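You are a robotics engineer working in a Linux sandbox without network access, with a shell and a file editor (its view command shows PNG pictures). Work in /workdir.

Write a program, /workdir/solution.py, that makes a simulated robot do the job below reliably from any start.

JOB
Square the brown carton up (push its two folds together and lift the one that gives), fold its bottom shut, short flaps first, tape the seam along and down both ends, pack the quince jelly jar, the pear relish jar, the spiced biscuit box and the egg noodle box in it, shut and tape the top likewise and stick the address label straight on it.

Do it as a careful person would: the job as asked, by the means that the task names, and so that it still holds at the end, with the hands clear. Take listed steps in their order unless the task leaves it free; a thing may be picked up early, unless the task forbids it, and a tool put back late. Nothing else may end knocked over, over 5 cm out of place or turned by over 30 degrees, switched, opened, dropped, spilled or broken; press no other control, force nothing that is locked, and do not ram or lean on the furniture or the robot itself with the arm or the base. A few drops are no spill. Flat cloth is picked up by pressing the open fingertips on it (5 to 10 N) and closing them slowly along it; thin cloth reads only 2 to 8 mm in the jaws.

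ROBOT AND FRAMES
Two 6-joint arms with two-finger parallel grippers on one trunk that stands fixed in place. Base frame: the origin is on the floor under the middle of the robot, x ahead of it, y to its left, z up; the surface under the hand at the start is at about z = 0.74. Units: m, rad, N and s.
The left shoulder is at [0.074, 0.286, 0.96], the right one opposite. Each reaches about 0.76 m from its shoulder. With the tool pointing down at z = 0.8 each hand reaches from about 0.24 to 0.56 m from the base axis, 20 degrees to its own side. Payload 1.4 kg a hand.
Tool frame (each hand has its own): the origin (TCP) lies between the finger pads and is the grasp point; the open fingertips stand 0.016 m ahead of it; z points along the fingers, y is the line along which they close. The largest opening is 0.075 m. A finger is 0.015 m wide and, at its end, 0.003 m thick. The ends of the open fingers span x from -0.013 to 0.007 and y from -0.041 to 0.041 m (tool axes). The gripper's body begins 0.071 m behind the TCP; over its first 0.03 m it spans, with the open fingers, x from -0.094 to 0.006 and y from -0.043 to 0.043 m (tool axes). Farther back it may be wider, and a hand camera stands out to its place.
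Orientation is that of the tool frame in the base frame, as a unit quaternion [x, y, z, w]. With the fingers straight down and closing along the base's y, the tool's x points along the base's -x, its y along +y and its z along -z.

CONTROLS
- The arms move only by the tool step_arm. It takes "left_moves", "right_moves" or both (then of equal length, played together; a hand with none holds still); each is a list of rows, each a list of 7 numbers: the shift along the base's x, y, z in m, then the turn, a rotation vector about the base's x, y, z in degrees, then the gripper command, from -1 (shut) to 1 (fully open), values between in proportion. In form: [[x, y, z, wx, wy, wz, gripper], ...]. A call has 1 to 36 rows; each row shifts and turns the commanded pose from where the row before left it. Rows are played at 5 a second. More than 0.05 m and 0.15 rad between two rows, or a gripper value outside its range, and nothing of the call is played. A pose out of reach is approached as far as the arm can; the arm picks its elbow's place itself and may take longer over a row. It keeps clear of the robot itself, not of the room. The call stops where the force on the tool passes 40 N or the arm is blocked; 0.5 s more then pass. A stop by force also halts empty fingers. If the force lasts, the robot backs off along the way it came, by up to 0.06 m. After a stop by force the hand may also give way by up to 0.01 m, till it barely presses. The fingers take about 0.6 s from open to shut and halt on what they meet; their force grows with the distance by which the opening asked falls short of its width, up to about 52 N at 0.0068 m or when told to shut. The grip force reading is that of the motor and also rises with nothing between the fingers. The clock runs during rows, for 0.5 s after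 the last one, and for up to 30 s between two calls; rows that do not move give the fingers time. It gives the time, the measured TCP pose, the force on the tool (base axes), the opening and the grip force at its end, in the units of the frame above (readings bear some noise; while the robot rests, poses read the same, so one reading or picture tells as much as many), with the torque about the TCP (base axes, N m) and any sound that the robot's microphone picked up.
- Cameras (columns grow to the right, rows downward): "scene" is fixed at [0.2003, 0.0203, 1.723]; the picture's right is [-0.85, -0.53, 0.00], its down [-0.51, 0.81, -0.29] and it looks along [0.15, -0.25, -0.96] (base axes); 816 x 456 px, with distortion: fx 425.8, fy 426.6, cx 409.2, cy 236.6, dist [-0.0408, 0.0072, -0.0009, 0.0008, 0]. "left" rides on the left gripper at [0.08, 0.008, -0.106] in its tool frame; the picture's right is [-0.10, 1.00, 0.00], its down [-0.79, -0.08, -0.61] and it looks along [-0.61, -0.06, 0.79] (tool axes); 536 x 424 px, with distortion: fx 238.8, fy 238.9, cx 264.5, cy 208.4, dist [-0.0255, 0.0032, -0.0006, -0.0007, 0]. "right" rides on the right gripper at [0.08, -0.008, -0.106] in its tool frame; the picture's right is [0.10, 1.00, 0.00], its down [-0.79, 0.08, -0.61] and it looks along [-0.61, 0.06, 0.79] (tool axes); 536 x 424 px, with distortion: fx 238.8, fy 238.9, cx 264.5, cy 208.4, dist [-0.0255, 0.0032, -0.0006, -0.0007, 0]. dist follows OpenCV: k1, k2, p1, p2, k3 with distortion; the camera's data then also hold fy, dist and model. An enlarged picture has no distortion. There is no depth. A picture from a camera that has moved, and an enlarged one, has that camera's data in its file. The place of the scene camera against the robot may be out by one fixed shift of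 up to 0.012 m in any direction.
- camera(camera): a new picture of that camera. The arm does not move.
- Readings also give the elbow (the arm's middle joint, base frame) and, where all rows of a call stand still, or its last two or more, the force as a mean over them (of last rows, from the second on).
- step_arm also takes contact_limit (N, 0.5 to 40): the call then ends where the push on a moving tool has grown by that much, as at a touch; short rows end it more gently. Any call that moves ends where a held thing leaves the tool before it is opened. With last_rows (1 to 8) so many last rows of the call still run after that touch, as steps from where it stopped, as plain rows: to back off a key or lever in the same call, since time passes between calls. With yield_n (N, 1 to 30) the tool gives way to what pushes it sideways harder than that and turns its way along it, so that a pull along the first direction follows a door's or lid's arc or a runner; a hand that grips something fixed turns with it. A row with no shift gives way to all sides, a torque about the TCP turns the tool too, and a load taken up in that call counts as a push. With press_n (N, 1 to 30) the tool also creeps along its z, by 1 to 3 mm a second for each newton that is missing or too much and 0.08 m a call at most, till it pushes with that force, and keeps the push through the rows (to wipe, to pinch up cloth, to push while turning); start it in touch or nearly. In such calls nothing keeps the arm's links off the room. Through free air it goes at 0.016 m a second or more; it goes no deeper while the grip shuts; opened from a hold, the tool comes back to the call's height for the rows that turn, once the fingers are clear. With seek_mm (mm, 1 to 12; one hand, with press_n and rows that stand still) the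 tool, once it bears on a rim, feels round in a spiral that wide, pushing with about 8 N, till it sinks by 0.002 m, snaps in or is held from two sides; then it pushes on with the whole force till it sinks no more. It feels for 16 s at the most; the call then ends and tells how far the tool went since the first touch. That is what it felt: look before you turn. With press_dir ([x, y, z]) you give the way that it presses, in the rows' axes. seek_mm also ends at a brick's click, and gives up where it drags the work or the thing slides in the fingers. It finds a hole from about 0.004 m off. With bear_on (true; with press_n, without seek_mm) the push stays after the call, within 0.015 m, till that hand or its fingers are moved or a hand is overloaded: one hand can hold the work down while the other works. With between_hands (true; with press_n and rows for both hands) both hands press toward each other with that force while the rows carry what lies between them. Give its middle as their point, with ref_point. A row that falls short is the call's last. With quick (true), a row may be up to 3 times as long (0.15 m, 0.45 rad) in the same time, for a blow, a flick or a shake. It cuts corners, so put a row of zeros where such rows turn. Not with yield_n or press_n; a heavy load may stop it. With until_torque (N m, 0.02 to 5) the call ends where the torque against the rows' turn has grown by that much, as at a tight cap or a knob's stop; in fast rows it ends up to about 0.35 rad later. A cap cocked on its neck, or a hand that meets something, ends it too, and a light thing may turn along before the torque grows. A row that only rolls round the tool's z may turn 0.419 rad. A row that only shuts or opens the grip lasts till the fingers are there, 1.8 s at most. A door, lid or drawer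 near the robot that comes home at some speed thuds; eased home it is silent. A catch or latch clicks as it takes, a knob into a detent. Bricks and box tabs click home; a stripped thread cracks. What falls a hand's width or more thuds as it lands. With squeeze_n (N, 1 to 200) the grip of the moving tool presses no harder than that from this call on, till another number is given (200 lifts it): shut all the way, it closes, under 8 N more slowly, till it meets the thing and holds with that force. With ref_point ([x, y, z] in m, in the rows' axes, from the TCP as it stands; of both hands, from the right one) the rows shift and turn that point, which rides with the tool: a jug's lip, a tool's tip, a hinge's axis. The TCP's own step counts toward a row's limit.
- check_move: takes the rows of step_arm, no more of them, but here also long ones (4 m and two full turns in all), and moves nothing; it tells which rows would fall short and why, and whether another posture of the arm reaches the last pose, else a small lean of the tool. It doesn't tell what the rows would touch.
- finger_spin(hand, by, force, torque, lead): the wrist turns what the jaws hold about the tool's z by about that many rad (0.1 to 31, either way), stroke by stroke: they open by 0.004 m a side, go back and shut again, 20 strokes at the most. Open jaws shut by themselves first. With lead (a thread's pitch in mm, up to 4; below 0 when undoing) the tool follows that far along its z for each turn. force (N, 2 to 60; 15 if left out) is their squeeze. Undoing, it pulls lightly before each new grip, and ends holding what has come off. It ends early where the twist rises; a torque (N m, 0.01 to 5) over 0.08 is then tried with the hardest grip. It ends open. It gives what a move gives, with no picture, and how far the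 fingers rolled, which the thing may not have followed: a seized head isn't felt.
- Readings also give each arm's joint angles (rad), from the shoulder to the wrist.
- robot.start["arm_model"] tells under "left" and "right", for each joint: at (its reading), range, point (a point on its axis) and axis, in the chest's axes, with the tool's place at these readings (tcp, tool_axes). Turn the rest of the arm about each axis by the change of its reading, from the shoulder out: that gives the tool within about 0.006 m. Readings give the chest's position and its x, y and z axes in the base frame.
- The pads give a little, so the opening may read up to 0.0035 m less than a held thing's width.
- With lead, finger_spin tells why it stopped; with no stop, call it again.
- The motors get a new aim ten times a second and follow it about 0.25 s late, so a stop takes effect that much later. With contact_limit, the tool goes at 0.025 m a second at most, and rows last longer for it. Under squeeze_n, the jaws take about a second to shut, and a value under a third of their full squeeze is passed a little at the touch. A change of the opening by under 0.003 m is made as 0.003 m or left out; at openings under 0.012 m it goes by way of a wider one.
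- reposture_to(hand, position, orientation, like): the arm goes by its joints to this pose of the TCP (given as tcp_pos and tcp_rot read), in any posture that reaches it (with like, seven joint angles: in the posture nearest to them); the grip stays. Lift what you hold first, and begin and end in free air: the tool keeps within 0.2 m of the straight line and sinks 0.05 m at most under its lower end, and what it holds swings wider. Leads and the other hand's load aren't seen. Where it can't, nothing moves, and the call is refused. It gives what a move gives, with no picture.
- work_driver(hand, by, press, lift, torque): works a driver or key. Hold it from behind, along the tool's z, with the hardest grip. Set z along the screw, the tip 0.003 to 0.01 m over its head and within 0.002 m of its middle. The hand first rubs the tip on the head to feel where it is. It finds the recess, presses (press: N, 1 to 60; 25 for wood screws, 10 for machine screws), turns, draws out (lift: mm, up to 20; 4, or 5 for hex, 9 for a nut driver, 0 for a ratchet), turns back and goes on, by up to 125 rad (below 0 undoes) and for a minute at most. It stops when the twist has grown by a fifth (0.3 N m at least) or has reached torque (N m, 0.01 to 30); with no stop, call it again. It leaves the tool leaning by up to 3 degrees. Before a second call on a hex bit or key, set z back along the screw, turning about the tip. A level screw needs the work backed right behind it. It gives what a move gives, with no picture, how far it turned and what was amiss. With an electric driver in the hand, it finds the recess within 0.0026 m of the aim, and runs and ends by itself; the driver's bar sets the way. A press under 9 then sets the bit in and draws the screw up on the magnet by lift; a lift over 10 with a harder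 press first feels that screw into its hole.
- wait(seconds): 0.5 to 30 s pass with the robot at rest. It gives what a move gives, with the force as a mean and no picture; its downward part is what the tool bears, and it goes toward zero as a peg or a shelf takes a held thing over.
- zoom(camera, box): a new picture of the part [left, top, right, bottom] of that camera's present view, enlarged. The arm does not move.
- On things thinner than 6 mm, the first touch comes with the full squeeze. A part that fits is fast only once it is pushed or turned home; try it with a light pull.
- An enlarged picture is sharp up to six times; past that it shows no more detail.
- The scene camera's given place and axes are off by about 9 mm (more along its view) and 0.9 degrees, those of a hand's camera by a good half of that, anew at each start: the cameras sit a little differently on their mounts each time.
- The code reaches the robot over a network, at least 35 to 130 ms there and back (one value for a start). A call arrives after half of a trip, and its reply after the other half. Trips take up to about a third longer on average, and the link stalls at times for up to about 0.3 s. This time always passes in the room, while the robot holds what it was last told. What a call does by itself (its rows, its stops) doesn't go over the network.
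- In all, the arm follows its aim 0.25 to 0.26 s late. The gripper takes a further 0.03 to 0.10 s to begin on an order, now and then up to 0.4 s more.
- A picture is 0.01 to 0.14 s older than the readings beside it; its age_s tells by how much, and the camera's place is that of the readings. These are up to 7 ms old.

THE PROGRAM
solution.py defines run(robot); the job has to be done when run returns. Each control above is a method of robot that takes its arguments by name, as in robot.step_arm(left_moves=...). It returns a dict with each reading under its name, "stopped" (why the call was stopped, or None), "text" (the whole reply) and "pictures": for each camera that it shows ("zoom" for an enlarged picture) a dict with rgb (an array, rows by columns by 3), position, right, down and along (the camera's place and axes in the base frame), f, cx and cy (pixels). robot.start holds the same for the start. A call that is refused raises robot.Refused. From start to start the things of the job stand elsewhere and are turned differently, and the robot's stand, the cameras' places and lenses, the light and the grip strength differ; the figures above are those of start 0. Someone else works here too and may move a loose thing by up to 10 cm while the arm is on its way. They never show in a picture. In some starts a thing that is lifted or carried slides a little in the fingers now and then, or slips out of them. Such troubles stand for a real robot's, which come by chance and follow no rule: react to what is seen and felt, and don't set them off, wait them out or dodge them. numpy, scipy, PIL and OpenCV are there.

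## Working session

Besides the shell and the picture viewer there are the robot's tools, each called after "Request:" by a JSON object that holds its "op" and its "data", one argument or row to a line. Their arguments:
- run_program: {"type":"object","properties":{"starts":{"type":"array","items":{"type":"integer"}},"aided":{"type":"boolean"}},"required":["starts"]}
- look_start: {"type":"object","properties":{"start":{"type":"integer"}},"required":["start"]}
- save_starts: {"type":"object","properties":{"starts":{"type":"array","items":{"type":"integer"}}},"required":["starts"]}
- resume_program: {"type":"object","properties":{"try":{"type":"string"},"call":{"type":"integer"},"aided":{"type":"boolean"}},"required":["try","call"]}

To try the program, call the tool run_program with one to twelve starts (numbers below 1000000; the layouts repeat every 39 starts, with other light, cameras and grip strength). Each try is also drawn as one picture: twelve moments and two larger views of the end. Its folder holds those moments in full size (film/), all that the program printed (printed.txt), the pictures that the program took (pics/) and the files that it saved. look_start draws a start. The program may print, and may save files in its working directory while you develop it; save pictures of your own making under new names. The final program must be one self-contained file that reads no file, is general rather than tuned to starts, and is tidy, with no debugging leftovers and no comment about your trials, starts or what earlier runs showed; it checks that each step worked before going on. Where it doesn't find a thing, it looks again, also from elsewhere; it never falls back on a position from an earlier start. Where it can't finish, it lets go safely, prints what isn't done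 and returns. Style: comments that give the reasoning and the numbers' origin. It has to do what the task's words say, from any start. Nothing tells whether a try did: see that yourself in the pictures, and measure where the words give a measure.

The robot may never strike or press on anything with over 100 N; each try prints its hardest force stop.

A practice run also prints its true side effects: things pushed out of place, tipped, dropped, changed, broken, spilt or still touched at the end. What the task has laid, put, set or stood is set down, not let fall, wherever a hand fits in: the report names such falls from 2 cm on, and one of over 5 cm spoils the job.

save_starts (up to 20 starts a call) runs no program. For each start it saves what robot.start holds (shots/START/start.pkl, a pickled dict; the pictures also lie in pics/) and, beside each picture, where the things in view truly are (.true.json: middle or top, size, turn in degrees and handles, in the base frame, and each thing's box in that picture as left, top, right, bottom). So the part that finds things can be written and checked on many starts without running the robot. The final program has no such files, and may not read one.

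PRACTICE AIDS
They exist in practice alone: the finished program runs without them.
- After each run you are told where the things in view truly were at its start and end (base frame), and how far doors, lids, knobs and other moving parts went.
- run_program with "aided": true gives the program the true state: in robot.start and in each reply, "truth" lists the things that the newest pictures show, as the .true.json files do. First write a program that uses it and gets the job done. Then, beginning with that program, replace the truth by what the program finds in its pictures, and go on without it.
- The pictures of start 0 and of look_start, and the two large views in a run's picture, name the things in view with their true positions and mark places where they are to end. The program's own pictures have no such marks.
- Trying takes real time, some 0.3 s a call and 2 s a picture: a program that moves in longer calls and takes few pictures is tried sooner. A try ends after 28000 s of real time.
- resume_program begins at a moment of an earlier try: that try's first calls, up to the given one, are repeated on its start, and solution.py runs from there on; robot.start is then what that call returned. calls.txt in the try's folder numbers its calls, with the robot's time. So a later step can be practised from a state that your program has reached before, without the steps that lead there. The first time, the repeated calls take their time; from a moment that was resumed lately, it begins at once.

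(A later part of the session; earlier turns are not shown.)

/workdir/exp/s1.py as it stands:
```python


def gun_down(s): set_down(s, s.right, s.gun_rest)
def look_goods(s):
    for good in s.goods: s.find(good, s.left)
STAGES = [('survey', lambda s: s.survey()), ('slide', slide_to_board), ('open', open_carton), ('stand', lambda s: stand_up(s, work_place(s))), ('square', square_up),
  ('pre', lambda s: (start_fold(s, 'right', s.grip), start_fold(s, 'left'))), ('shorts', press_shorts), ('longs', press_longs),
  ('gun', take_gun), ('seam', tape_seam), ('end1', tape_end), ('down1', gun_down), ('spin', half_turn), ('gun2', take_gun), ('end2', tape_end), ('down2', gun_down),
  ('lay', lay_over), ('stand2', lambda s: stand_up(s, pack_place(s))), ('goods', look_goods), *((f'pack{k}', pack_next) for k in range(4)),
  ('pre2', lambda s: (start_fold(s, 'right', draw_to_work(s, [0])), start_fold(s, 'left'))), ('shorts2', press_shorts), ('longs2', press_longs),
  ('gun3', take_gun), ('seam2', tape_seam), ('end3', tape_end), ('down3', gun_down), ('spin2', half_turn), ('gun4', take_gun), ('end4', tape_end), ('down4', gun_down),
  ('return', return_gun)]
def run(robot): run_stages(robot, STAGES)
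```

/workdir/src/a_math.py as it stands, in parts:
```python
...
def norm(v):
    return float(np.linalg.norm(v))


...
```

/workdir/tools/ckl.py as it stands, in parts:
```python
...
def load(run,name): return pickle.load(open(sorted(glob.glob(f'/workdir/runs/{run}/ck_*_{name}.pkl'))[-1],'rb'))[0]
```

Request:
{"op": "resume_program", "data": {
  "try": "runs/048_start0",
  "call": 426,
  "aided": true
}}

```text
start 0: the program crashed; ended at 677 s after 0 calls; force stops 0; side effects: none; picture: runs/050_start0/film.png
truly, at the start (base frame, m): brown carton middle [0.398, -0.234, 0.742], turned -84.0 degrees; quince jelly jar middle [0.303, 0.07, 0.782], turned -88.0 degrees; brown carton inside top [0.354, -0.238, 0.811], turned -84.0 degrees; pear relish jar middle [0.306, -0.026, 0.782], turned -88.0 degrees; spiced biscuit box middle [0.388, 0.077, 0.776], turned -88.0 degrees; egg noodle box middle [0.391, -0.033, 0.781], turned -88.0 degrees; address label middle [0.509, 0.029, 0.823], turned -88.0 degrees; brown carton left bottom flap middle [0.315, -0.215, 0.748], turned to 0.0 degrees (shut 90.0, open 0.0); brown carton front bottom flap middle [0.314, -0.243, 0.742], turned to 0.0 degrees (shut 90.0, open 0.0); brown carton left wall middle [0.395, -0.206, 0.748], turned to 2.0 degrees (shut 90.0, open 0.0); parts board middle [0.434, 0.026, 0.744], turned -88.0 degrees; brown carton back bottom flap middle [0.328, -0.377, 0.75], turned to 0.0 degrees (shut 90.0, open 0.0); brown carton back wall middle [0.413, -0.368, 0.75], turned to 178.0 degrees (shut 90.0, open 0.0); brown carton left top flap middle [0.476, -0.198, 0.748], turned to 0.0 degrees (shut 90.0, open 0.0); brown carton front top flap middle [0.483, -0.225,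 0.742], turned to 0.0 degrees (shut 90.0, open 0.0); label feeder middle [0.535, 0.029, 0.785], turned -88.0 degrees
truly, at the end (base frame, m): brown carton middle [0.498, -0.242, 0.859], turned 87.0 degrees; quince jelly jar middle [0.303, 0.071, 0.782], turned -88.0 degrees; brown carton inside top [0.429, -0.239, 0.904], turned 87.0 degrees; pear relish jar middle [0.306, -0.025, 0.782], turned -88.0 degrees; spiced biscuit box middle [0.388, 0.078, 0.776], turned -88.0 degrees; egg noodle box middle [0.391, -0.032, 0.781], turned -88.0 degrees; address label middle [0.509, 0.03, 0.823], turned -88.0 degrees; brown carton right bottom flap middle [0.43, -0.173, 0.907], turned to 88.3 degrees (shut 90.0, open 0.0); blue tape gun middle [0.344, -0.636, 0.777], turned 32.0 degrees; brown carton right wall middle [0.433, -0.139, 0.859], turned to 87.2 degrees (shut 90.0, open 0.0); brown carton back bottom flap middle [0.382, -0.231, 0.935], turned to 41.7 degrees (shut 90.0, open 0.0); brown carton front bottom flap middle [0.472, -0.241, 0.932], turned to 49.1 degrees (shut 90.0, open 0.0); parts board middle [0.428, -0.589, 0.744], turned -89.0 degrees; brown carton right top flap middle [0.433, -0.139, 0.778], turned to -0.0 degrees (shut 90.0, open 0.0); brown carton back wall middle [0.36, -0.23, 0.859], turned to 92.8 degrees (shut 90.0, open 0.0); brown carton left bottom flap middle [0.427, -0.298, 0.907], turned to 88.5 degrees (shut 90.0, open 0.0)
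truly, parts that move: brown carton left bottom flap turns from 90 (shut) to 0 (open) degrees: 0 at the start, 0 to 132.3 on the way, 88.5 at the end; brown carton front bottom flap turns from 90 (shut) to 0 (open) degrees: 0 at the start, 0 to 90.4 on the way, 49.1 at the end; brown carton left wall turns from 90 (shut) to 0 (open) degrees: 2 at the start, 2 to 92.1 on the way, 87.2 at the end; brown carton back bottom flap turns from 90 (shut) to 0 (open) degrees: 0 at the start, 0 to 89 on the way, 41.7 at the end; brown carton back wall turns from 90 (shut) to 0 (open) degrees: 178 at the start, 87.9 to 178 on the way, 92.8 at the end; brown carton left top flap turns from 90 (shut) to 0 (open) degrees: 0 at the start, 0 to 0 on the way, 0 at the end; brown carton front top flap turns from 90 (shut) to 0 (open) degrees: 0 at the start, 0 to 2.2 on the way, 0.3 at the end; brown carton right bottom flap turns from 90 (shut) to 0 (open) degrees: 89.7 at the start, 86.4 to 126.9 on the way, 88.3 at the end
Traceback (most recent call last):
  File "solution.py", line 2483, in run
    def run(robot): run_stages(robot, STAGES)
                    ~~~~~~~~~~^^^^^^^^^^^^^^^
  File "solution.py", line 2455, in run_stages
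    else: raise RuntimeError('no ck')
          ^^^^^^^^^^^^^^^^^^^^^^^^^^^
RuntimeError: no ck
```

```bash
cd /workdir; python3 - <<'E'
import cv2,numpy as np,json,glob
r='/workdir/runs/048_start0/'
c=[]
P=np.array([0.46,0.03,0.82])
for f in glob.glob(r+'pics/*_left.json')+glob.glob(r+'pics/*_right.json'):
    d=json.load(open(f)); v=P-d['position']; z=v@d['along']
    if z<0.05: continue
    u=d['cx']+d['f']*(v@d['right'])/z; w=d['cy']+d['f']*(v@d['down'])/z
    if 60<u<476 and 60<w<330: c.append((np.linalg.norm(v),f,u,w,v/np.linalg.norm(v)))
c.sort(key=lambda t:t[0]); t=[]; seen=[]
for dist,f,u,w,v in c:
    if any(v@s>0.97 for s in seen): continue
    seen.append(v); im=cv2.imread(f[:-5]+'.png'); h=int(0.085*239/dist); print(f[-14:],round(dist,2),v.round(2))
    t.append(cv2.resize(cv2.getRectSubPix(im,(2*h,2*h),(float(u),float(w))),(340,340),interpolation=cv2.INTER_CUBIC))
    if len(t)==3: break
im=cv2.imread(r+'k0603_grip.jpg'); print(im.shape); t.append(cv2.resize(im[:im.shape[0]*6//10,im.shape[1]//10:im.shape[1]//10+im.shape[0]*6//10],(340,340)))
cv2.imwrite('/workdir/view/m.png',np.hstack(t))
E
python3 - <<'E'
import json,glob
for f in glob.glob('/workdir/shots/0/pics/*scene.true.json'):
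    d=json.load(open(f))
    for x in (d if isinstance(d,list) else d.get('things',d)):
        if 'label' in x['name']: print(x)
E
```

```text
684_right.json 0.18 [ 0.47  0.41 -0.78]
589_right.json 0.22 [ 0.69  0.26 -0.68]
/628_left.json 0.23 [ 0.33 -0.94 -0.06]
(453, 816, 3)
{'name': 'address label', 'centre': [0.509, 0.029, 0.823], 'size': [0.076, 0.114, 0.0], 'yaw': -88.0, 'tilt': 0, 'foot_top_z': [0.822, 0.824], 'box': [252, 263, 297, 319]}
{'name': 'label feeder', 'centre': [0.535, 0.029, 0.785], 'size': [0.12, 0.118, 0.075], 'yaw': -88.0, 'tilt': 0, 'foot_top_z': [0.748, 0.823], 'box': [237, 249, 308, 323]}
```

View /workdir/view/m.png

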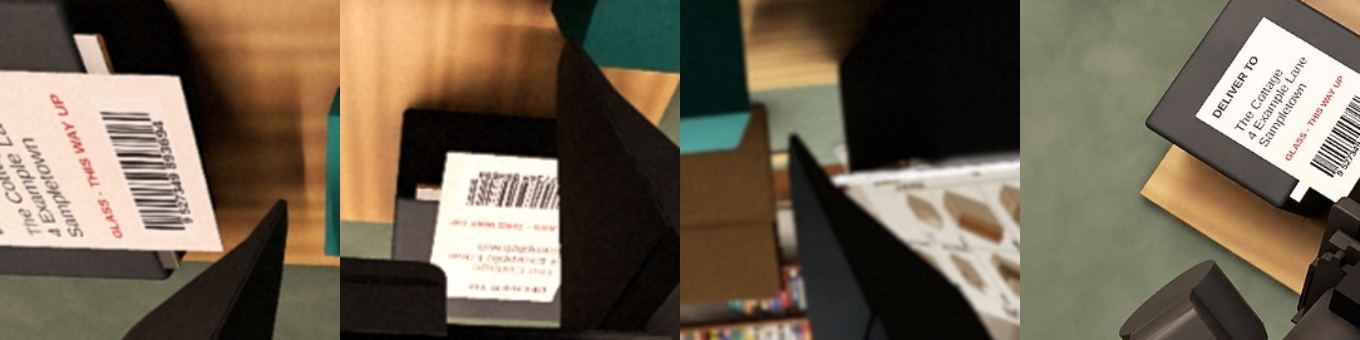

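```bash
cd /workdir; ls; wc -l src/*.py exp/s1.py; cat mk.sh; ls runs | tail -8
```

```text
__pycache__
exp
mk.sh
pics
runs
shots
solution.py
src
start0
tools
view
   171 src/a_math.py
   270 src/b_rig.py
   187 src/c_calib.py
   179 src/d_space.py
   164 src/dev0.py
    58 src/dev1.py
   213 src/e_sight.py
   188 src/f_things.py
   241 src/g_shop.py
   140 src/h_square.py
   287 src/i_flaps.py
   290 src/j_tape.py
   133 src/k_pack.py
   171 src/z_dev.py
    13 exp/s1.py
  2705 total
#!/bin/bash
# mk.sh exp/file.py : library + dev harness + experiment -> solution.py
cd /workdir; cat src/[a-y]_*.py src/z_dev.py "$@" > solution.py; python3 -m py_compile solution.py && echo built
045_start31
046_start0
046_start16
046_start9
047_start0
048_start0
049_start0
050_start0
```

```bash
cd /workdir; cat src/a_math.py src/b_rig.py
```

```text
import copy
import functools
import math

import cv2
import numpy as np
from scipy.optimize import least_squares
from scipy.spatial.transform import Rotation

X, Y, Z = np.eye(3)
TABLE = 0.74
BOARD = TABLE + 0.008  # top of the two wooden boards


class Trouble(Exception):
    """A step cannot be done; the text says which."""


# ---------------------------------------------------------------- geometry

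def vec(*values):
    return np.array(values, float)


def norm(v):
    return float(np.linalg.norm(v))


def unit(v):
    return np.asarray(v, float) / np.linalg.norm(v)


def cross(a, b):
    return np.array([a[1] * b[2] - a[2] * b[1], a[2] * b[0] - a[0] * b[2], a[0] * b[1] - a[1] * b[0]])


def turn(rotvec):
    return cv2.Rodrigues(np.asarray(rotvec, float))[0]


def rot(axis, degrees):
    return turn(unit(axis) * math.radians(degrees))


def rotvec(R):
    return Rotation.from_matrix(R).as_rotvec()


def cos(degrees):
    return math.cos(math.radians(degrees))


def sin(degrees):
    return math.sin(math.radians(degrees))


def heading(v):
    return math.degrees(math.atan2(v[1], v[0]))


def wrap(degrees, period=360):
    return (degrees + period / 2) % period - period / 2


def axes(z, x=None, y=None):
    """Right-handed axes with this z, and x or y as near as can be to the given one."""
    z = unit(z)
    if x is None:
        x = cross(y, z)
    x = unit(x - z * np.dot(x, z))
    return np.column_stack([x, cross(z, x), z])


class Pose:
    """A frame: origin p and axes R. pose @ pose chains frames, pose @ points places points."""

    def __init__(self, p=(0, 0, 0), R=np.eye(3)):
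        self.p, self.R = np.array(p, float), np.array(R, float)

    def __matmul__(self, other):
        if isinstance(other, Pose):
            return Pose(self.p + self.R @ other.p, self.R @ other.R)
        return self.p + np.asarray(other, float) @ self.R.T

    def __add__(self, shift):
        return Pose(self.p + shift, self.R)

    def __sub__(self, shift):
        return Pose(self.p - shift, self.R)

    def inv(self):
        return Pose(-self.p @ self.R, self.R.T)

    def toward(self, other, share):
        return Pose(self.p + share * (other.p - self.p), turn(share * rotvec(other.R @ self.R.T)) @ self.R)

    def turned(self, R, about):
        return Pose(about + R @ (self.p - about), R @ self.R)


# ---------------------------------------------------------------- arm model
# Lengths and joint ranges are those of robot.start["arm_model"], whose third joint is fixed
# and left out here. side is +1 for the right arm and -1 for the left, its mirror image.

RANGE = np.array([[-2.583, 3.019], [-1.536, 2.059], [0.035, 3.054],
                  [-1.536, 1.536], [0.035, 3.107], [-2.059, 2.059]])
UPPER_ARM, FOREARM, WRIST = vec(0, 0, 0.264), vec(-0.06, 0, 0.245), vec(0, 0, 0.074)
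HAND = vec(0.044, 0, 0.1664)  # from the fifth joint to the TCP, tool axes
TIP = vec(-0.003, 0, 0.016)  # middle of the fingers' ends, tool axes


def chain(side, q):
    """A point on each joint's axis, the axes, and the tool's pose."""
    R = turn(side * q[0] * Z)
    at = vec(0.06, -0.3 * side, 0.96)
    points, spins = [at], [side * Z]
    at = at + 0.02 * R[:, 0]
    for angle, link in zip(q[1:4], (UPPER_ARM, FOREARM, WRIST)):
        points.append(at)
        spins.append(R[:, 1])
        R = R @ turn(angle * Y)
        at = at + R @ link
    spins.append(side * R[:, 0])
    R = R @ turn(side * (q[4] - math.pi / 2) * X)
    spins.append(side * R[:, 2])
    R = R @ turn(side * q[5] * Z)
    return np.array(points + [at, at]), np.array(spins), Pose(at + R @ HAND, R)


def forward(side, q):
    return chain(side, q)[2]


def inverse(side, pose):
    """The joint angles of a tool pose (elbow up), or None beyond the arm's length."""
    w = pose.p - pose.R @ HAND - vec(0.06, -0.3 * side, 0.96)
    azimuth = math.atan2(w[1], w[0])
    R = turn(-azimuth * Z) @ pose.R
    pitch = math.atan2(R[0, 2], R[2, 2])
    out = math.hypot(w[0], w[1]) - 0.02 - WRIST[2] * math.sin(pitch)
    up = w[2] - WRIST[2] * math.cos(pitch)
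    a, b = UPPER_ARM[2], math.hypot(FOREARM[0], FOREARM[2])
    bend = (out * out + up * up - a * a - b * b) / (2 * a * b)
    if abs(bend) > 1:
        return None
    bend = math.acos(bend)
    q2 = math.atan2(out, up) - math.atan2(b * math.sin(bend), a + b * math.cos(bend))
    q3 = bend + math.atan2(-FOREARM[0], FOREARM[2])
    level = vec(math.cos(pitch), 0, -math.sin(pitch))
    return vec(side * azimuth, q2, q3, wrap(pitch - q2 - q3, 2 * math.pi),
               math.acos(min(1, max(-1, side * R[1, 2]))),
               side * math.atan2(cross(level, R[:, 0]) @ R[:, 2], level @ R[:, 0]))


def joint_torques(side, q, loads):
    """Torques at the joints of forces given as (point in tool axes, force in base axes)."""
    points, spins, tool = chain(side, q)
    torques = np.zeros(6)
    for at, force in loads:
        torques += (spins * np.cross(tool @ at - points, force)).sum(1)
    return torques


def own_weight(side, q):
    """Torques of the arm's weight, from rough link masses (kg) at the links' middles."""
    points, spins, tool = chain(side, q)
    middles = [*(points[1:4] + points[2:5]) / 2, points[4], tool @ vec(-0.035, 0, -0.09)]
    torques = np.zeros(6)
    for last, (mass, at) in enumerate(zip((1.4, 1.0, 0.46, 0.35, 0.65), middles), 2):
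        torques[:last] += (spins * np.cross(at - points, -9.81 * mass * Z)).sum(1)[:last]
    return torques


# ---------------------------------------------------------------- driving the arms
# Each joint is a spring between its aim and its reading, with dry friction. These figures
# follow from how far the readings trail the aims under known loads. Leading the aim by
# torque / stiffness makes a hand rest where it is wanted and push with a chosen force.

STIFFNESS = vec(80, 80, 80, 10, 10, 10)  # N m / rad
FRICTION = vec(0.35, 0.75, 0.55, 0.06, 0.065, 0.047)  # N m
FLEX = np.radians([0.05, 0.05, 0.08, 0.45, 0.45, 0.45])  # rad / N m, beyond what the motors read
PLAY = math.radians(0.26)  # slack of the first joint; weight takes up that of the others
WIDEST = 0.075


class Arm:
    """One arm. Poses and joint angles are true ones unless their name says read or aim."""

    def __init__(self, name):
        self.name, self.side = name, 1 if name == "right" else -1
        self.offset = np.zeros(6)  # true minus read joint angles, found by calibrate()
        self.mount = None  # the hand camera in tool axes
        self.carry(None)
        self.lead, self.trim, self.slack = np.zeros(6), np.zeros(6), 0.0
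        self.aim = self.goal = self.grip = None

    def carry(self, thing, hold=None):
        """Note what the hand holds, and that thing's frame in tool axes."""
        self.load, self.hold = thing, hold
        self.carried = [(hold @ thing.middle, -thing.weight * Z)] if thing else []
        self.held = placed(hold, thing.balls) if thing else np.zeros((0, 4))

    def take_reading(self, reply):
        self.read = np.delete(np.array(reply[self.name + "_joint angles"], float), 2)
        self.read_pose = Pose(reply[self.name + "_tcp_pos"],
                              Rotation.from_quat(reply[self.name + "_tcp_rot"]).as_matrix())
        self.width = reply[self.name + "_gripper_width"]

    def sag(self, q):
        weight = own_weight(self.side, q) + joint_torques(self.side, q, self.carried)
        return FLEX * weight + vec(self.slack, 0, 0, 0, 0, 0)

    @property
    def q(self):
        return self.read + self.offset + self.sag(self.read) - FLEX * self.strain()

    @property
    def pose(self):
        return forward(self.side, self.q)

    @property
    def tip(self):
        return self.pose @ TIP

    @property
    def target(self):
        return forward(self.side, self.goal)

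    def forget_aim(self):
        """After a stop the robot aims at where it stands."""
        self.aim = self.read_pose
        self.lead, self.trim, self.push = np.zeros(6), np.zeros(6), np.zeros(6)
        self.goal, self.force = self.q, None

    def check_aim(self):
        """A stop leaves the robot's aim only roughly known. In free air it follows from the readings."""
        strain = self.strain() - self.push
        if np.abs(strain / FRICTION).max() > 3.5:
            log('   RESYNC', self.name, (strain / FRICTION).round(1), where())
            self.aim = forward(self.side, self.read + self.lead - joint_torques(self.side, self.read, self.carried) / STIFFNESS)
            self.trim, self.push = np.zeros(6), np.zeros(6)
            self.goal = self.q

    def room(self, q):
        """How far (rad) the nearest joint is from its end."""
        if q is None:
            return -9.0
        return min((q - self.offset - RANGE[:, 0]).min(), (RANGE[:, 1] - q + self.offset).min())

    def solve(self, pose):
        q = inverse(self.side, pose)
        if self.room(q) < -0.03:
            raise Trouble(f"the {self.name} hand cannot reach {np.round(pose.p, 2)}")
        return q

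    def line(self, *poses, step=0.025, rows=1):
        """Joint angles, one set a row, along straight lines through the poses."""
        path, start = [], self.target
        for end in poses:
            count = math.ceil(max(rows, norm(end.p - start.p) / step, norm(rotvec(end.R @ start.R.T)) / (4 * step)))
            path += [self.solve(start.toward(end, k / count)) for k in range(1, count + 1)]
            start = end
        return path

    def aim_for(self, q, push):
        """The aim that brings the joints to q while they exert the torques push."""
        moved = q - self.goal
        self.lead = np.clip(self.lead + 8 * moved, -FRICTION / STIFFNESS, FRICTION / STIFFNESS)
        self.slack = float(np.clip(self.slack - moved[0], -PLAY, PLAY))
        self.trim *= np.exp(-np.abs(moved) / 0.15)  # what held in one posture fades in the next
        self.goal, self.push = q, push
        torques = push - joint_torques(self.side, q, self.carried)
        aim = q - self.offset - self.sag(q) + torques / STIFFNESS + FLEX * push + self.lead + self.trim
        aim = np.clip(aim, RANGE[:, 0] + 0.004, RANGE[:, 1] - 0.004)
        aim[2] = max(aim[2], 0.27)  # short of the stretched elbow, where two postures meet
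        return forward(self.side, aim)

    def correct(self):
        """A joint that fell short gets more of a lead; one that overshot is led back."""
        error = self.goal - self.q
        error[np.abs(error) < 0.0006] = 0
        self.trim = np.clip(self.trim + error * (error * self.lead > 0), -0.04, 0.04)
        self.lead = np.where(error == 0, self.lead, np.sign(error) * FRICTION / STIFFNESS)

    def strain(self):
        """Torques that the joints exert on what the hand touches, from how far they trail."""
        aimed = inverse(self.side, self.aim)
        trail = np.zeros(6) if aimed is None else aimed - self.read - self.lead - self.trim
        return trail * STIFFNESS + joint_torques(self.side, self.read, self.carried)

    def felt(self, at=TIP):
        """The force that the hand exerts at a point given in tool axes."""
        points, spins, tool = chain(self.side, self.q)
        levers = np.cross(spins, tool @ at - points)
        return np.linalg.lstsq(levers / FRICTION[:, None], self.strain() / FRICTION, rcond=None)[0]


class Rig:
    """The robot: plays paths of true joint angles and takes pictures with true camera poses."""

    def __init__(self, robot):
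        self.robot = robot
        self.left, self.right = self.arms = Arm("left"), Arm("right")
        for arm in self.arms:
            arm.take_reading(robot.start)
            arm.forget_aim()
            arm.grip = WIDEST
            arm.mount = arm.read_pose.inv() @ View(robot.start["pictures"][arm.name]).pose
        self.lenses = {name: View(robot.start["pictures"][name]) for name in ("scene", "left", "right")}
        self.scene_error = Pose()
        self.heard = ""  # the sounds of the last path

    def play(self, paths, forces=None, grips=None, **options):
        """Play {arm: path} together; False if the robot stopped on the way.

        forces maps an arm to the (point in tool axes, force) that it exerts at the path's end,
        or to a list of these, one a row. grips maps an arm to its opening (m) at the end."""
        count = max(map(len, paths.values()))
        tracks = {}
        for arm, path in paths.items():
            force, push0, grip0 = (forces or {}).get(arm), arm.push, arm.grip
            arm.grip = (grips or {}).get(arm, grip0)
            tracks[arm] = [(arm.aim, grip0)]
            for k in range(count):
                q, share = path[min(k, len(path) - 1)], (k + 1) / count
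                if isinstance(force, list):
                    push = joint_torques(arm.side, q, [force[min(k, len(force) - 1)]])
                else:
                    push = (1 - share) * push0 + share * joint_torques(arm.side, q, [force] if force else [])
                tracks[arm].append((arm.aim_for(q, push), grip0 + share * (arm.grip - grip0)))
            arm.aim, arm.force = tracks[arm][-1][0], force[-1] if isinstance(force, list) else force
        rows, self.heard = {arm: [] for arm in paths}, ""
        for k in range(count):
            steps = {arm: (t[k + 1][0].p - t[k][0].p, rotvec(t[k + 1][0].R @ t[k][0].R.T))
                     for arm, t in tracks.items()}
            # A row may be 0.05 m and 0.15 rad long at the most.
            parts = max(1 + int(max(norm(shift) / 0.048, norm(spin) / 0.145)) for shift, spin in steps.values())
            for arm, (shift, spin) in steps.items():
                grip = min(1.0, max(-1.0, 2 * tracks[arm][k + 1][1] / WIDEST - 1))
                rows[arm] += [[*(shift / parts).tolist(), *np.degrees(spin / parts).tolist(), float(grip)]] * parts
        for first in range(0, len(next(iter(rows.values()))), 36):
            moves = {arm.name + "_moves": r[first:first + 36] for arm, r in rows.items()}
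            reply = self.robot.step_arm(**moves, **options)
            self.heard += str(reply.get("heard") or "")
            for arm in self.arms:
                arm.take_reading(reply)
            if reply["stopped"] or "out of reach" in reply["text"]:
                for arm in self.arms if reply["stopped"] else paths:
                    arm.forget_aim()
                return False
        return True

    def move(self, arm, *poses, force=None, grip=None, step=0.025, rows=1, **options):
        """Straight lines of one hand; force is exerted at the fingertips."""
        return self.play({arm: arm.line(*poses, step=step, rows=rows)},
                         None if force is None else {arm: (TIP, force)},
                         None if grip is None else {arm: grip}, **options)

    def settle(self, *arms, within=0.0012):
        """Work off what friction or a springy load has left between the goal and the hand."""
        for _ in range(3):
            off = [arm for arm in arms if norm(arm.pose.p - arm.target.p) > within]
            if not off:
                return
            for arm in off:
                arm.correct()
            self.play({arm: [arm.goal] * 2 for arm in off}, {arm: arm.force for arm in off})

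    def aimed(self, view, arm):
        """The view with its camera's true pose and with the arms that may hide things in it."""
        view.pose = arm.pose @ arm.mount if arm else self.scene_error @ view.pose
        view.postures = [(each, each.q - each.offset, each.width) for each in self.arms]
        return view

    def preview(self, arm=None):
        """A camera as it stands now, to tell what a picture would take in."""
        return self.aimed(copy.copy(self.lenses[arm.name if arm else "scene"]), arm)

    def look(self, arm=None, box=None):
        """A picture by a hand's camera or, with no arm, the scene's; enlarged if box is given."""
        name = arm.name if arm else "scene"
        if box is None:
            reply = self.robot.camera(camera=name)
        else:
            reply, name = self.robot.zoom(camera=name, box=[int(round(b)) for b in box]), "zoom"
        return self.aimed(View(reply["pictures"][name], arm), arm)


def joint_line(side, start, end, step=0.035):
    """Joint angles, one set a row, on the straight way in joint space; eased at both ends."""
    probes = [forward(side, start + (end - start) * k / 8) for k in range(9)]
    length = sum(max(norm(a.p - b.p), norm(rotvec(a.R @ b.R.T)) / 3.6) for a, b in zip(probes, probes[1:]))
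    count = math.ceil(length / step) + 2
    speeds = np.minimum(1, np.minimum(np.arange(count) + 1, count - np.arange(count)) / 2.5)
    return [start + (end - start) * share for share in np.cumsum(speeds) / speeds.sum()]


# ---------------------------------------------------------------- pictures

class View:
    """A picture with its camera's pose (x right, y down, z along) and lens."""

    def __init__(self, picture, arm=None):
        self.rgb, self.arm = np.ascontiguousarray(picture["rgb"]), arm
        U, _, W = np.linalg.svd(np.column_stack([picture["right"], picture["down"], picture["along"]]))
        self.pose = Pose(picture["position"], U @ W)
        self.f = picture["f"]
        self.K = np.array([[self.f, 0, picture["cx"]], [0, picture.get("fy", self.f), picture["cy"]], [0, 0, 1]])
        self.dist = np.array(picture.get("dist", np.zeros(5)), float)
        self.size = self.rgb.shape[1::-1]
        self.postures = []
        if arm:
            self.q = arm.q - arm.offset

    def blockers(self):
        """Balls round the arms, grown to close the gaps between them."""
        balls = np.vstack([part for arm, q, width in self.postures for part in arm_balls(arm, q + arm.offset, width)])
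        balls[:, 3] += 0.006
        return balls[np.linalg.norm(balls[:, :3] - self.pose.p, axis=1) > balls[:, 3] + 0.012]

    def project(self, points):
        """Pixels of base-frame points; far outside the picture for points that it cannot show."""
        c = (np.asarray(points, float) - self.pose.p) @ self.pose.R
        x, y = c[..., 0] / np.maximum(c[..., 2], 1e-3), c[..., 1] / np.maximum(c[..., 2], 1e-3)
        k1, k2, p1, p2, k3 = self.dist
        r2 = np.minimum(x * x + y * y, 3.0)  # the lens model holds within the field of view only
        radial = 1 + r2 * (k1 + r2 * (k2 + r2 * k3))
        xc, yc = np.clip(x, -2, 2), np.clip(y, -2, 2)
        u = x * radial + 2 * p1 * xc * yc + p2 * (r2 + 2 * xc * xc)
        v = y * radial + 2 * p2 * xc * yc + p1 * (r2 + 2 * yc * yc)
        return np.stack([self.K[0, 0] * u + self.K[0, 2], self.K[1, 1] * v + self.K[1, 2]], -1)

    def sight(self, pixels):
        """Lines of sight through pixels in the camera's axes, with z = 1."""
        flat = cv2.undistortPoints(np.asarray(pixels, float).reshape(-1, 1, 2), self.K, self.dist).reshape(-1, 2)
        return np.column_stack([flat, np.ones(len(flat))])

    def on_level(self, pixels, z):
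        rays = self.sight(pixels) @ self.pose.R.T
        return self.pose.p + rays * ((z - self.pose.p[2]) / rays[:, 2])[:, None]
```

```bash
cd /workdir; cat src/d_space.py src/f_things.py
```

```text
# ---------------------------------------------------------------- keeping clear
# The arms are covered with balls (rows of x, y, z, radius) and the room with boxes.

class Box:
    """A block, as an obstacle and as a part of what the cameras look for; paint is its colour."""

    def __init__(self, pose, size, paint=None):
        self.pose, self.half, self.paint = pose, np.asarray(size, float) / 2, paint

    def beyond(self, points):
        return np.abs(points) - self.half

    def gaps(self, balls):
        beyond = self.beyond((balls[:, :3] - self.pose.p) @ self.pose.R)
        return np.linalg.norm(np.maximum(beyond, 0), axis=1) + np.minimum(beyond.max(1), 0) - balls[:, 3]

    def corners(self):
        return self.pose @ (self.half * [[x, y, z] for x in (-1, 1) for y in (-1, 1) for z in (-1, 1)])

    def balls(self):
        """Balls that about fill it."""
        radius = max(0.012, self.half.min())
        spans = np.maximum(self.half - radius, 0)
        grid = np.stack(np.meshgrid(*(np.linspace(-s, s, 1 + math.ceil(s / radius) * 2) for s in spans)), -1).reshape(-1, 3)
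        grid = grid[self.beyond(grid)[:, 0] < 1e-4 - min(radius, self.half[0])]
        return np.column_stack([self.pose @ grid, np.full(len(grid), radius)])

    def edges(self, eye, spacing):
        """Points on the edges, as shares of the half sizes, and the edges' directions."""
        points, along = [], []
        for k in range(3):
            count = int(2 * self.half[k] / spacing)
            for a, b in ((1, 1), (1, -1), (-1, 1), (-1, -1)):
                points += [np.roll([(2 * i + 1) / count - 1, a, b], k) for i in range(count)]
                along += [self.pose.R[:, k]] * count
        return np.array(points), np.array(along)

    def spans(self, eye, rays):
        """Where rays enter and leave each pair of faces, and the normals where they enter."""
        sign = np.copysign(1, rays)
        normals = -sign[:, :, None] * np.eye(3)
        return (-sign * self.half - eye) / (rays + 1e-12), (sign * self.half - eye) / (rays + 1e-12), normals

    def cast(self, eye, rays):
        """How far unit rays go till they meet it (9 m if they do not), and its normal there."""
        enter, leave, normals = self.spans(self.pose.inv() @ eye, rays @ self.pose.R)
        depth = enter.max(1)
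        return (np.where((depth < leave.min(1)) & (depth > 0), depth, 9),
                normals[np.arange(len(rays)), enter.argmax(1)] @ self.pose.R.T)


class Can(Box):
    """A cylinder about its z axis."""

    def __init__(self, pose, radius, height, paint=None):
        super().__init__(pose, (2 * radius, 2 * radius, height), paint)

    def beyond(self, points):
        return np.column_stack([np.hypot(points[:, 0], points[:, 1]), np.abs(points[:, 2])]) - self.half[1:]

    def edges(self, eye, spacing):
        eye = self.pose.inv() @ eye
        graze = math.acos(min(1, self.half[0] / math.hypot(eye[0], eye[1])))
        count = int(2 * self.half[2] / spacing)
        rims = [(a, z, 0) for z in (-1, 1) for a in np.arange(0, 2 * math.pi, spacing / self.half[0])]
        sides = [(math.atan2(eye[1], eye[0]) + a, (2 * i + 1) / count - 1, 1)
                 for a in (-graze, graze) for i in range(count)]
        angle, z, upright = np.array(rims + sides).T
        along = np.column_stack([-np.sin(angle) * (1 - upright), np.cos(angle) * (1 - upright), upright])
        return np.column_stack([np.cos(angle), np.sin(angle), z]), along @ self.pose.R.T

    def spans(self, eye, rays):
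        enter, leave, normals = super().spans(eye, rays)
        flat = (rays[:, :2] ** 2).sum(1) + 1e-12
        middle = -rays[:, :2] @ eye[:2] / flat
        square = middle ** 2 - (eye[:2] @ eye[:2] - self.half[0] ** 2) / flat
        half = np.copysign(np.sqrt(np.abs(square)), square)
        enter[:, :2], leave[:, :2] = (middle - half)[:, None], (middle + half)[:, None]
        normals[:, 0] = (eye + enter[:, :1] * rays) * (1, 1, 0) / self.half[0]
        return enter, leave, normals


TABLE_TOP = Box(Pose((0.7, 0, TABLE - 0.05)), (1.05, 3, 0.1))
CHEST = Box(Pose((0, 0, 0.85)), (0.33, 0.8, 0.14))  # with the margin that check_move shows round it


def string_of(start, end, radius, count):
    return np.column_stack([np.linspace(start, end, count), np.full(count, radius)])


def placed(pose, balls):
    return np.column_stack([pose @ balls[:, :3], balls[:, 3]])


# A finger is a flat triangle, straight along x = 0.006: its z, how far it spans toward -x, and
# half its thickness. The inner face is at y = 0.
FINGER = np.vstack([string_of((0.006 - half, half, z), (half - span, half, z), half, 2 + int(span / 0.018))
                    for z, span, half in ((0.0145, 0.008, 0.0015), (0.007, 0.014, 0.002), (0, 0.02, 0.0025),
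                                          (-0.01, 0.029, 0.004), (-0.02, 0.038, 0.005), (-0.03, 0.049, 0.007),
                                          (-0.042, 0.062, 0.009), (-0.063, 0.096, 0.0125))])
PALM = np.vstack([string_of((-0.082, y, -0.085), (-0.008, y, -0.085), 0.016, 5) for y in (-0.03, 0, 0.03)]
                 + [string_of((-0.044, 0, -0.11), (-0.044, 0, -0.14), 0.032, 2), [[-0.083, 0, -0.103, 0.017]],
                    string_of((0, 0, -0.125), (0.06, 0, -0.125), 0.011, 4), [[0.085, 0, -0.12, 0.021]]])


def hand_balls(width):
    finger = FINGER + (0, width / 2, 0, 0)
    return np.vstack([finger, finger * (1, -1, 1, 1), PALM])


def arm_balls(arm, q, width=None):
    """Balls round the hand, what it holds, the wrist and the forearm; and round the upper arm."""
    points, spins, tool = chain(arm.side, q)
    hand = placed(tool, np.vstack([hand_balls(arm.grip if width is None else width), arm.held]))
    wrist = string_of(points[4] - 0.03 * spins[4], points[4] + 0.03 * spins[4], 0.036, 3)
    return (np.vstack([hand, wrist, string_of(points[3], points[2], 0.05, 6)]),
            string_of(points[1], points[2], 0.05, 6))


def ball_gap(these, those):
    return (np.linalg.norm(these[:, None, :3] - those[:, :3], axis=2) - these[:, 3:] - those[:, 3]).min()


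def clearance(arm, q, boxes, others=None, width=None, touched=()):
    """The least gap between the arm and the boxes, its own upper arm and the balls others.

    The fingertips may meet the boxes touched; from there on the gap has to open like a cone."""
    balls, upper = arm_balls(arm, q, width)
    gaps = [box.gaps(balls).min() for box in boxes] + [ball_gap(balls[:-6], upper) + 0.02]
    if others is not None:
        near = others[np.linalg.norm(others[:, :3] - balls[0, :3], axis=1) < 0.6]
        gaps += [ball_gap(balls, near) - 0.01] if len(near) else []
    behind = np.ones(len(balls))
    behind[:2 * len(FINGER)] = np.tile(TIP[2] - FINGER[:, 2], 2)
    gaps += [(box.gaps(balls) * np.maximum(1, 0.07 / behind))[behind > 0.02].min() for box in touched]
    return min(gaps)


def find_way(arm, start, end, boxes, others, margin=0.03):
    """Joint-space corners of a free way from start to end (RRT-Connect, then shortened).

    It keeps the margin off everything, less only as it nears an end that is itself closer."""
    reach = vec(0.45, 0.4, 0.35, 0.22, 0.18, 0.1 + 0.15 * bool(len(arm.held)))  # m of travel per rad
    ends = [(q, clearance(arm, q, boxes, others) - 0.003) for q in (start, end)]

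    def free(q):
        wanted = min([margin] + [gap + 5 * margin * norm((q - at) * reach) for at, gap in ends])
        return clearance(arm, q, boxes, others) >= wanted

    def open_between(a, b):
        count = 1 + int(norm((b - a) * reach) / 0.015)
        return all(free(a + (b - a) * k / count) for k in sorted(range(1, count + 1), key=lambda k: -(k & -k)))

    if open_between(start, end):
        return [start, end]
    chance = np.random.default_rng(0)
    trees = [[[start]], [[end]]]
    for attempt in range(500):
        mine, theirs = trees[attempt % 2], trees[1 - attempt % 2]
        aim = start + (end - start) * chance.random() + chance.normal(size=6) * chance.uniform(0.03, 0.2) / reach
        aim = np.clip(aim, RANGE[:, 0] + arm.offset + (0, 0, 0.4, 0, 0, 0), RANGE[:, 1] + arm.offset)
        branch = min(mine, key=lambda b: norm((b[-1] - aim) * reach))
        new = branch[-1] + (aim - branch[-1]) * min(1, 0.12 / norm((aim - branch[-1]) * reach))
        if not open_between(branch[-1], new):
            continue
        mine.append(branch + [new])
        meeting = min(theirs, key=lambda b: norm((b[-1] - new) * reach))
        if open_between(new, meeting[-1]):
            way = (mine[-1] + meeting[::-1])[::-1 if attempt % 2 else 1]
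            short = [0]
            while short[-1] < len(way) - 1:
                short.append(next((k for k in range(len(way) - 1, short[-1] + 1, -1)
                                   if open_between(way[short[-1]], way[k])), short[-1] + 1))
            return [way[k] for k in short]
    if margin > 0.005:
        return find_way(arm, start, end, boxes, others, margin / 2.5)
    raise Trouble(f"the {arm.name} arm finds no free way")


# ---------------------------------------------------------------- the things on the table
# Sizes are measured in calibrated pictures. Each thing's frame lies under its middle.

def level(x, y, yaw, z=0.0):
    return Pose((x, y, z), rot(Z, yaw))


def moved(pose, shapes):
    copies = [copy.copy(shape) for shape in shapes]
    for shape in copies:
        shape.pose = pose @ shape.pose
    return copies


def block(size, paint, x=0.0, y=0.0, z=0.0):
    return Box(Pose((x, y, z + size[2] / 2)), size, paint)


def can(radius, height, paint, x=0.0, y=0.0, z=0.0):
    return Can(Pose((x, y, z + height / 2)), radius, height, paint)


class Thing:
    """A rigid thing standing on a level. It looks the same after a turn by period.

    patch tells how to seek it in a colour map: paints, height, size and the patch's middle."""

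    def __init__(self, name, parts, patch, floor=BOARD, period=180, weight=0.0, middle=(0, 0, 0.03)):
        self.name, self.parts, self.patch, self.floor, self.period = name, parts, patch, floor, period
        self.weight, self.middle = weight, vec(*middle)
        self.pose = None

    @property
    def balls(self):
        return np.vstack([part.balls() for part in self.parts if part.half.min() > 0.002])

    @property
    def shapes(self):
        return [] if self.pose is None else moved(self.pose, self.parts)

    @property
    def place(self):
        return vec(*self.pose.p[:2], heading(self.pose.R[:, 0]))

    def model(self, values):
        return moved(level(*values, self.floor), self.parts)

    def fit(self, views, guess, others=(), spread=(0.012, 0.012, 8)):
        return Fit(self.model, guess, spread, views, others, spacing=max(0.005, max(self.patch[2]) / 30))

    def seek(self, views, others=(), near=None, reach=9):
        """The best fit among the places where its colours are, or None."""
        paints, height, size, *offset = self.patch
        yaws = np.arange(0, 180, 10) if self.period else [0]
        shares = colour_map(views, paints, self.floor + height)
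        cells = np.column_stack([MAP.reshape(-1, 2), np.tile((self.floor + height / 2, 0), (shares.size, 1))])
        for shape in others:
            shares[shape.gaps(cells).reshape(shares.shape) < -0.001] = 0
        fits = []
        for x, y, yaw in patches(shares, size, yaws, near, reach):
            for turned in range(0, max(self.period, 1), 180):
                at = level(x, y, yaw + turned) @ -vec(*(offset or (0, 0)), 0)
                fits.append(self.fit(views, (*at[:2], yaw + turned), others))
        fits = [fit for fit in fits if all(shape.gaps(vec(*fit.values[:2], self.floor + height / 2, 0)[None]) > -0.002
                                           for shape in others)]
        return max(fits, key=lambda fit: fit.quality, default=None)

    def put(self, fit):
        """Of the turns that look alike, it keeps the one nearest to what it had."""
        x, y, yaw = fit.values
        before = yaw if self.pose is None else self.place[2]
        self.pose = level(x, y, before + wrap(yaw - before, self.period) if self.period else 0, self.floor)


def jar():
    return Thing("a jar", [can(0.0245, 0.052, "jar"), can(0.0232, 0.0095, "lid", z=0.0585)],
                 (("jar", "red"), 0.047, (0.045, 0.045)), period=0, weight=1.6)


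def packet(name, size, paint):
    return Thing(name, [block(size, paint)], ((paint,), size[2] - 0.011, size[:2]), weight=0.8)


def slab(name, size):
    return Thing(name, [block(size, "tan")], (("not table",), size[2], size[:2]), floor=TABLE)


# The tape gun lies on its side; x runs along its handle toward the roller.
ROLLER = vec(0.1425, -0.052, 0.029)
HUB = (0.03, 0.01)
GUN = [block((0.12, 0.024, 0.028), "blue", -0.094, -0.0175, 0.015), can(0.0535, 0.047, "orange", *HUB, 0.005),
       can(0.036, 0.002, "blue", *HUB, 0.052), can(0.01, 0.051, "black", *ROLLER[:2], 0.003),
       block((0.05, 0.04, 0.047), None, 0.12, -0.018, 0.005)]

# The label lies on its feeder and overhangs it toward -x.
LABEL = vec(0.114, 0.076, 0.0002)
FEEDER = [block((0.1065, 0.118, 0.073), "black", 0.031), block(LABEL, "white", z=0.0745)]

# The instruction card is a tent of two sheets, with its origin under the middle of its front edge.
CARD = [Box(Pose((0.0965 + 0.048 * side, 0, 0.1325), rot(Y, -20 * side)), (0.003, 0.44, 0.282)) for side in (-1, 1)]

# The carton: half its length and half its width between the creases, and its walls' height.
LONG, WIDE, DEEP = 0.095, 0.0675, 0.101
SHEET, FLAP = 0.0035, 0.0685
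SIDES = "left", "right", "near", "far"


class Carton:
    """Its pose lies in the middle of the rim that is worked on, with x along the long walls to
    the right and z out of that end. skew (degrees) shifts the far wall to the right. folds are
    that end's flap angles, from 0 (open) to 90 (shut); floored says that the other end is shut."""

    def __init__(self, pose, skew=0.0, floored=False):
        self.pose, self.skew, self.floored = pose, skew, floored
        self.folds = dict.fromkeys(SIDES, 0.0)

    def but(self, **changes):
        """A copy with other flap angles (by side), pose, skew or floored."""
        other = copy.copy(self)
        other.folds = {side: changes.pop(side, angle) for side, angle in self.folds.items()}
        other.__dict__.update(changes)
        return other

    @property
    def across(self):
        """The direction of the short walls in its own axes."""
        return vec(sin(self.skew), cos(self.skew), 0)

    def flap(self, side, angle=None):
        """A flap's frame: on its crease, with y out of its outer face and z along it."""
        angle = self.folds[side] if angle is None else angle
        sign = 1 if side in ("right", "far") else -1
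        if side in ("left", "right"):
            # The short flaps are creased lower by the sheet's thickness, to lie under the long ones.
            middle, out = sign * LONG * X - 0.004 * Z, sign * cross(self.across, Z)
        else:
            middle, out = sign * WIDE * self.across, sign * Y
        along, out_now = Z * cos(angle) - out * sin(angle), out * cos(angle) + Z * sin(angle)
        return self.pose @ Pose(middle + out * SHEET / 2, np.column_stack([cross(out_now, along), out_now, along]))

    def leaf(self, side, angle=None):
        width = 2 * (WIDE if side in ("left", "right") else LONG) - 0.005
        return Box(self.flap(side, angle) @ Pose(FLAP / 2 * Z), (width, SHEET, FLAP), "tan")

    @property
    def walls(self):
        """The walls with what is at the other end: open flaps or the floor."""
        shapes = []
        for side in SIDES:
            crease = self.flap(side, 0)
            width, height = (2 * WIDE, DEEP - 0.008) if side in ("left", "right") else (2 * LONG, DEEP)
            shapes.append(Box(crease @ Pose(-height / 2 * Z), (width, SHEET, height), "tan"))
            if not self.floored:
                shapes.append(Box(crease @ Pose(-(height + FLAP / 2) * Z), (width - 0.005, SHEET, FLAP), "tan"))
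        if self.floored:
            shapes.append(Box(self.pose @ Pose((0.002 - DEEP) * Z), (2 * LONG + SHEET, 2 * WIDE + SHEET, 0.008), "tan"))
        return shapes

    def without(self, *sides):
        return self.walls + [self.leaf(side) for side in SIDES if side not in sides]

    @property
    def shapes(self):
        return self.without()

    @property
    def lying(self):
        return self.pose.R[2, 2] < 0.5

    @property
    def lowest(self):
        return min(shape.corners()[:, 2].min() for shape in self.walls)

    def resting(self, skew=None):
        """A copy set on the table; if it lies, another skew leaves the lower wall in its place."""
        other = self.but(skew=self.skew if skew is None else skew)
        if self.lying:
            other.pose = other.pose + (self.flap("near").p - other.flap("near").p)
        other.pose = other.pose + (TABLE - other.lowest) * Z
        return other

    def varied(self, x, y, yaw, skew, *folds):
        """A copy shifted, turned about the upright, skewed and folded by so much more."""
        pose = self.pose.turned(rot(Z, yaw), self.pose @ (-DEEP / 2 * Z)) + (x, y, 0)
        other = self.but(pose=pose, **{side: self.folds[side] + more for side, more in zip(SIDES, folds)})
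        return other.resting(self.skew + skew)
```

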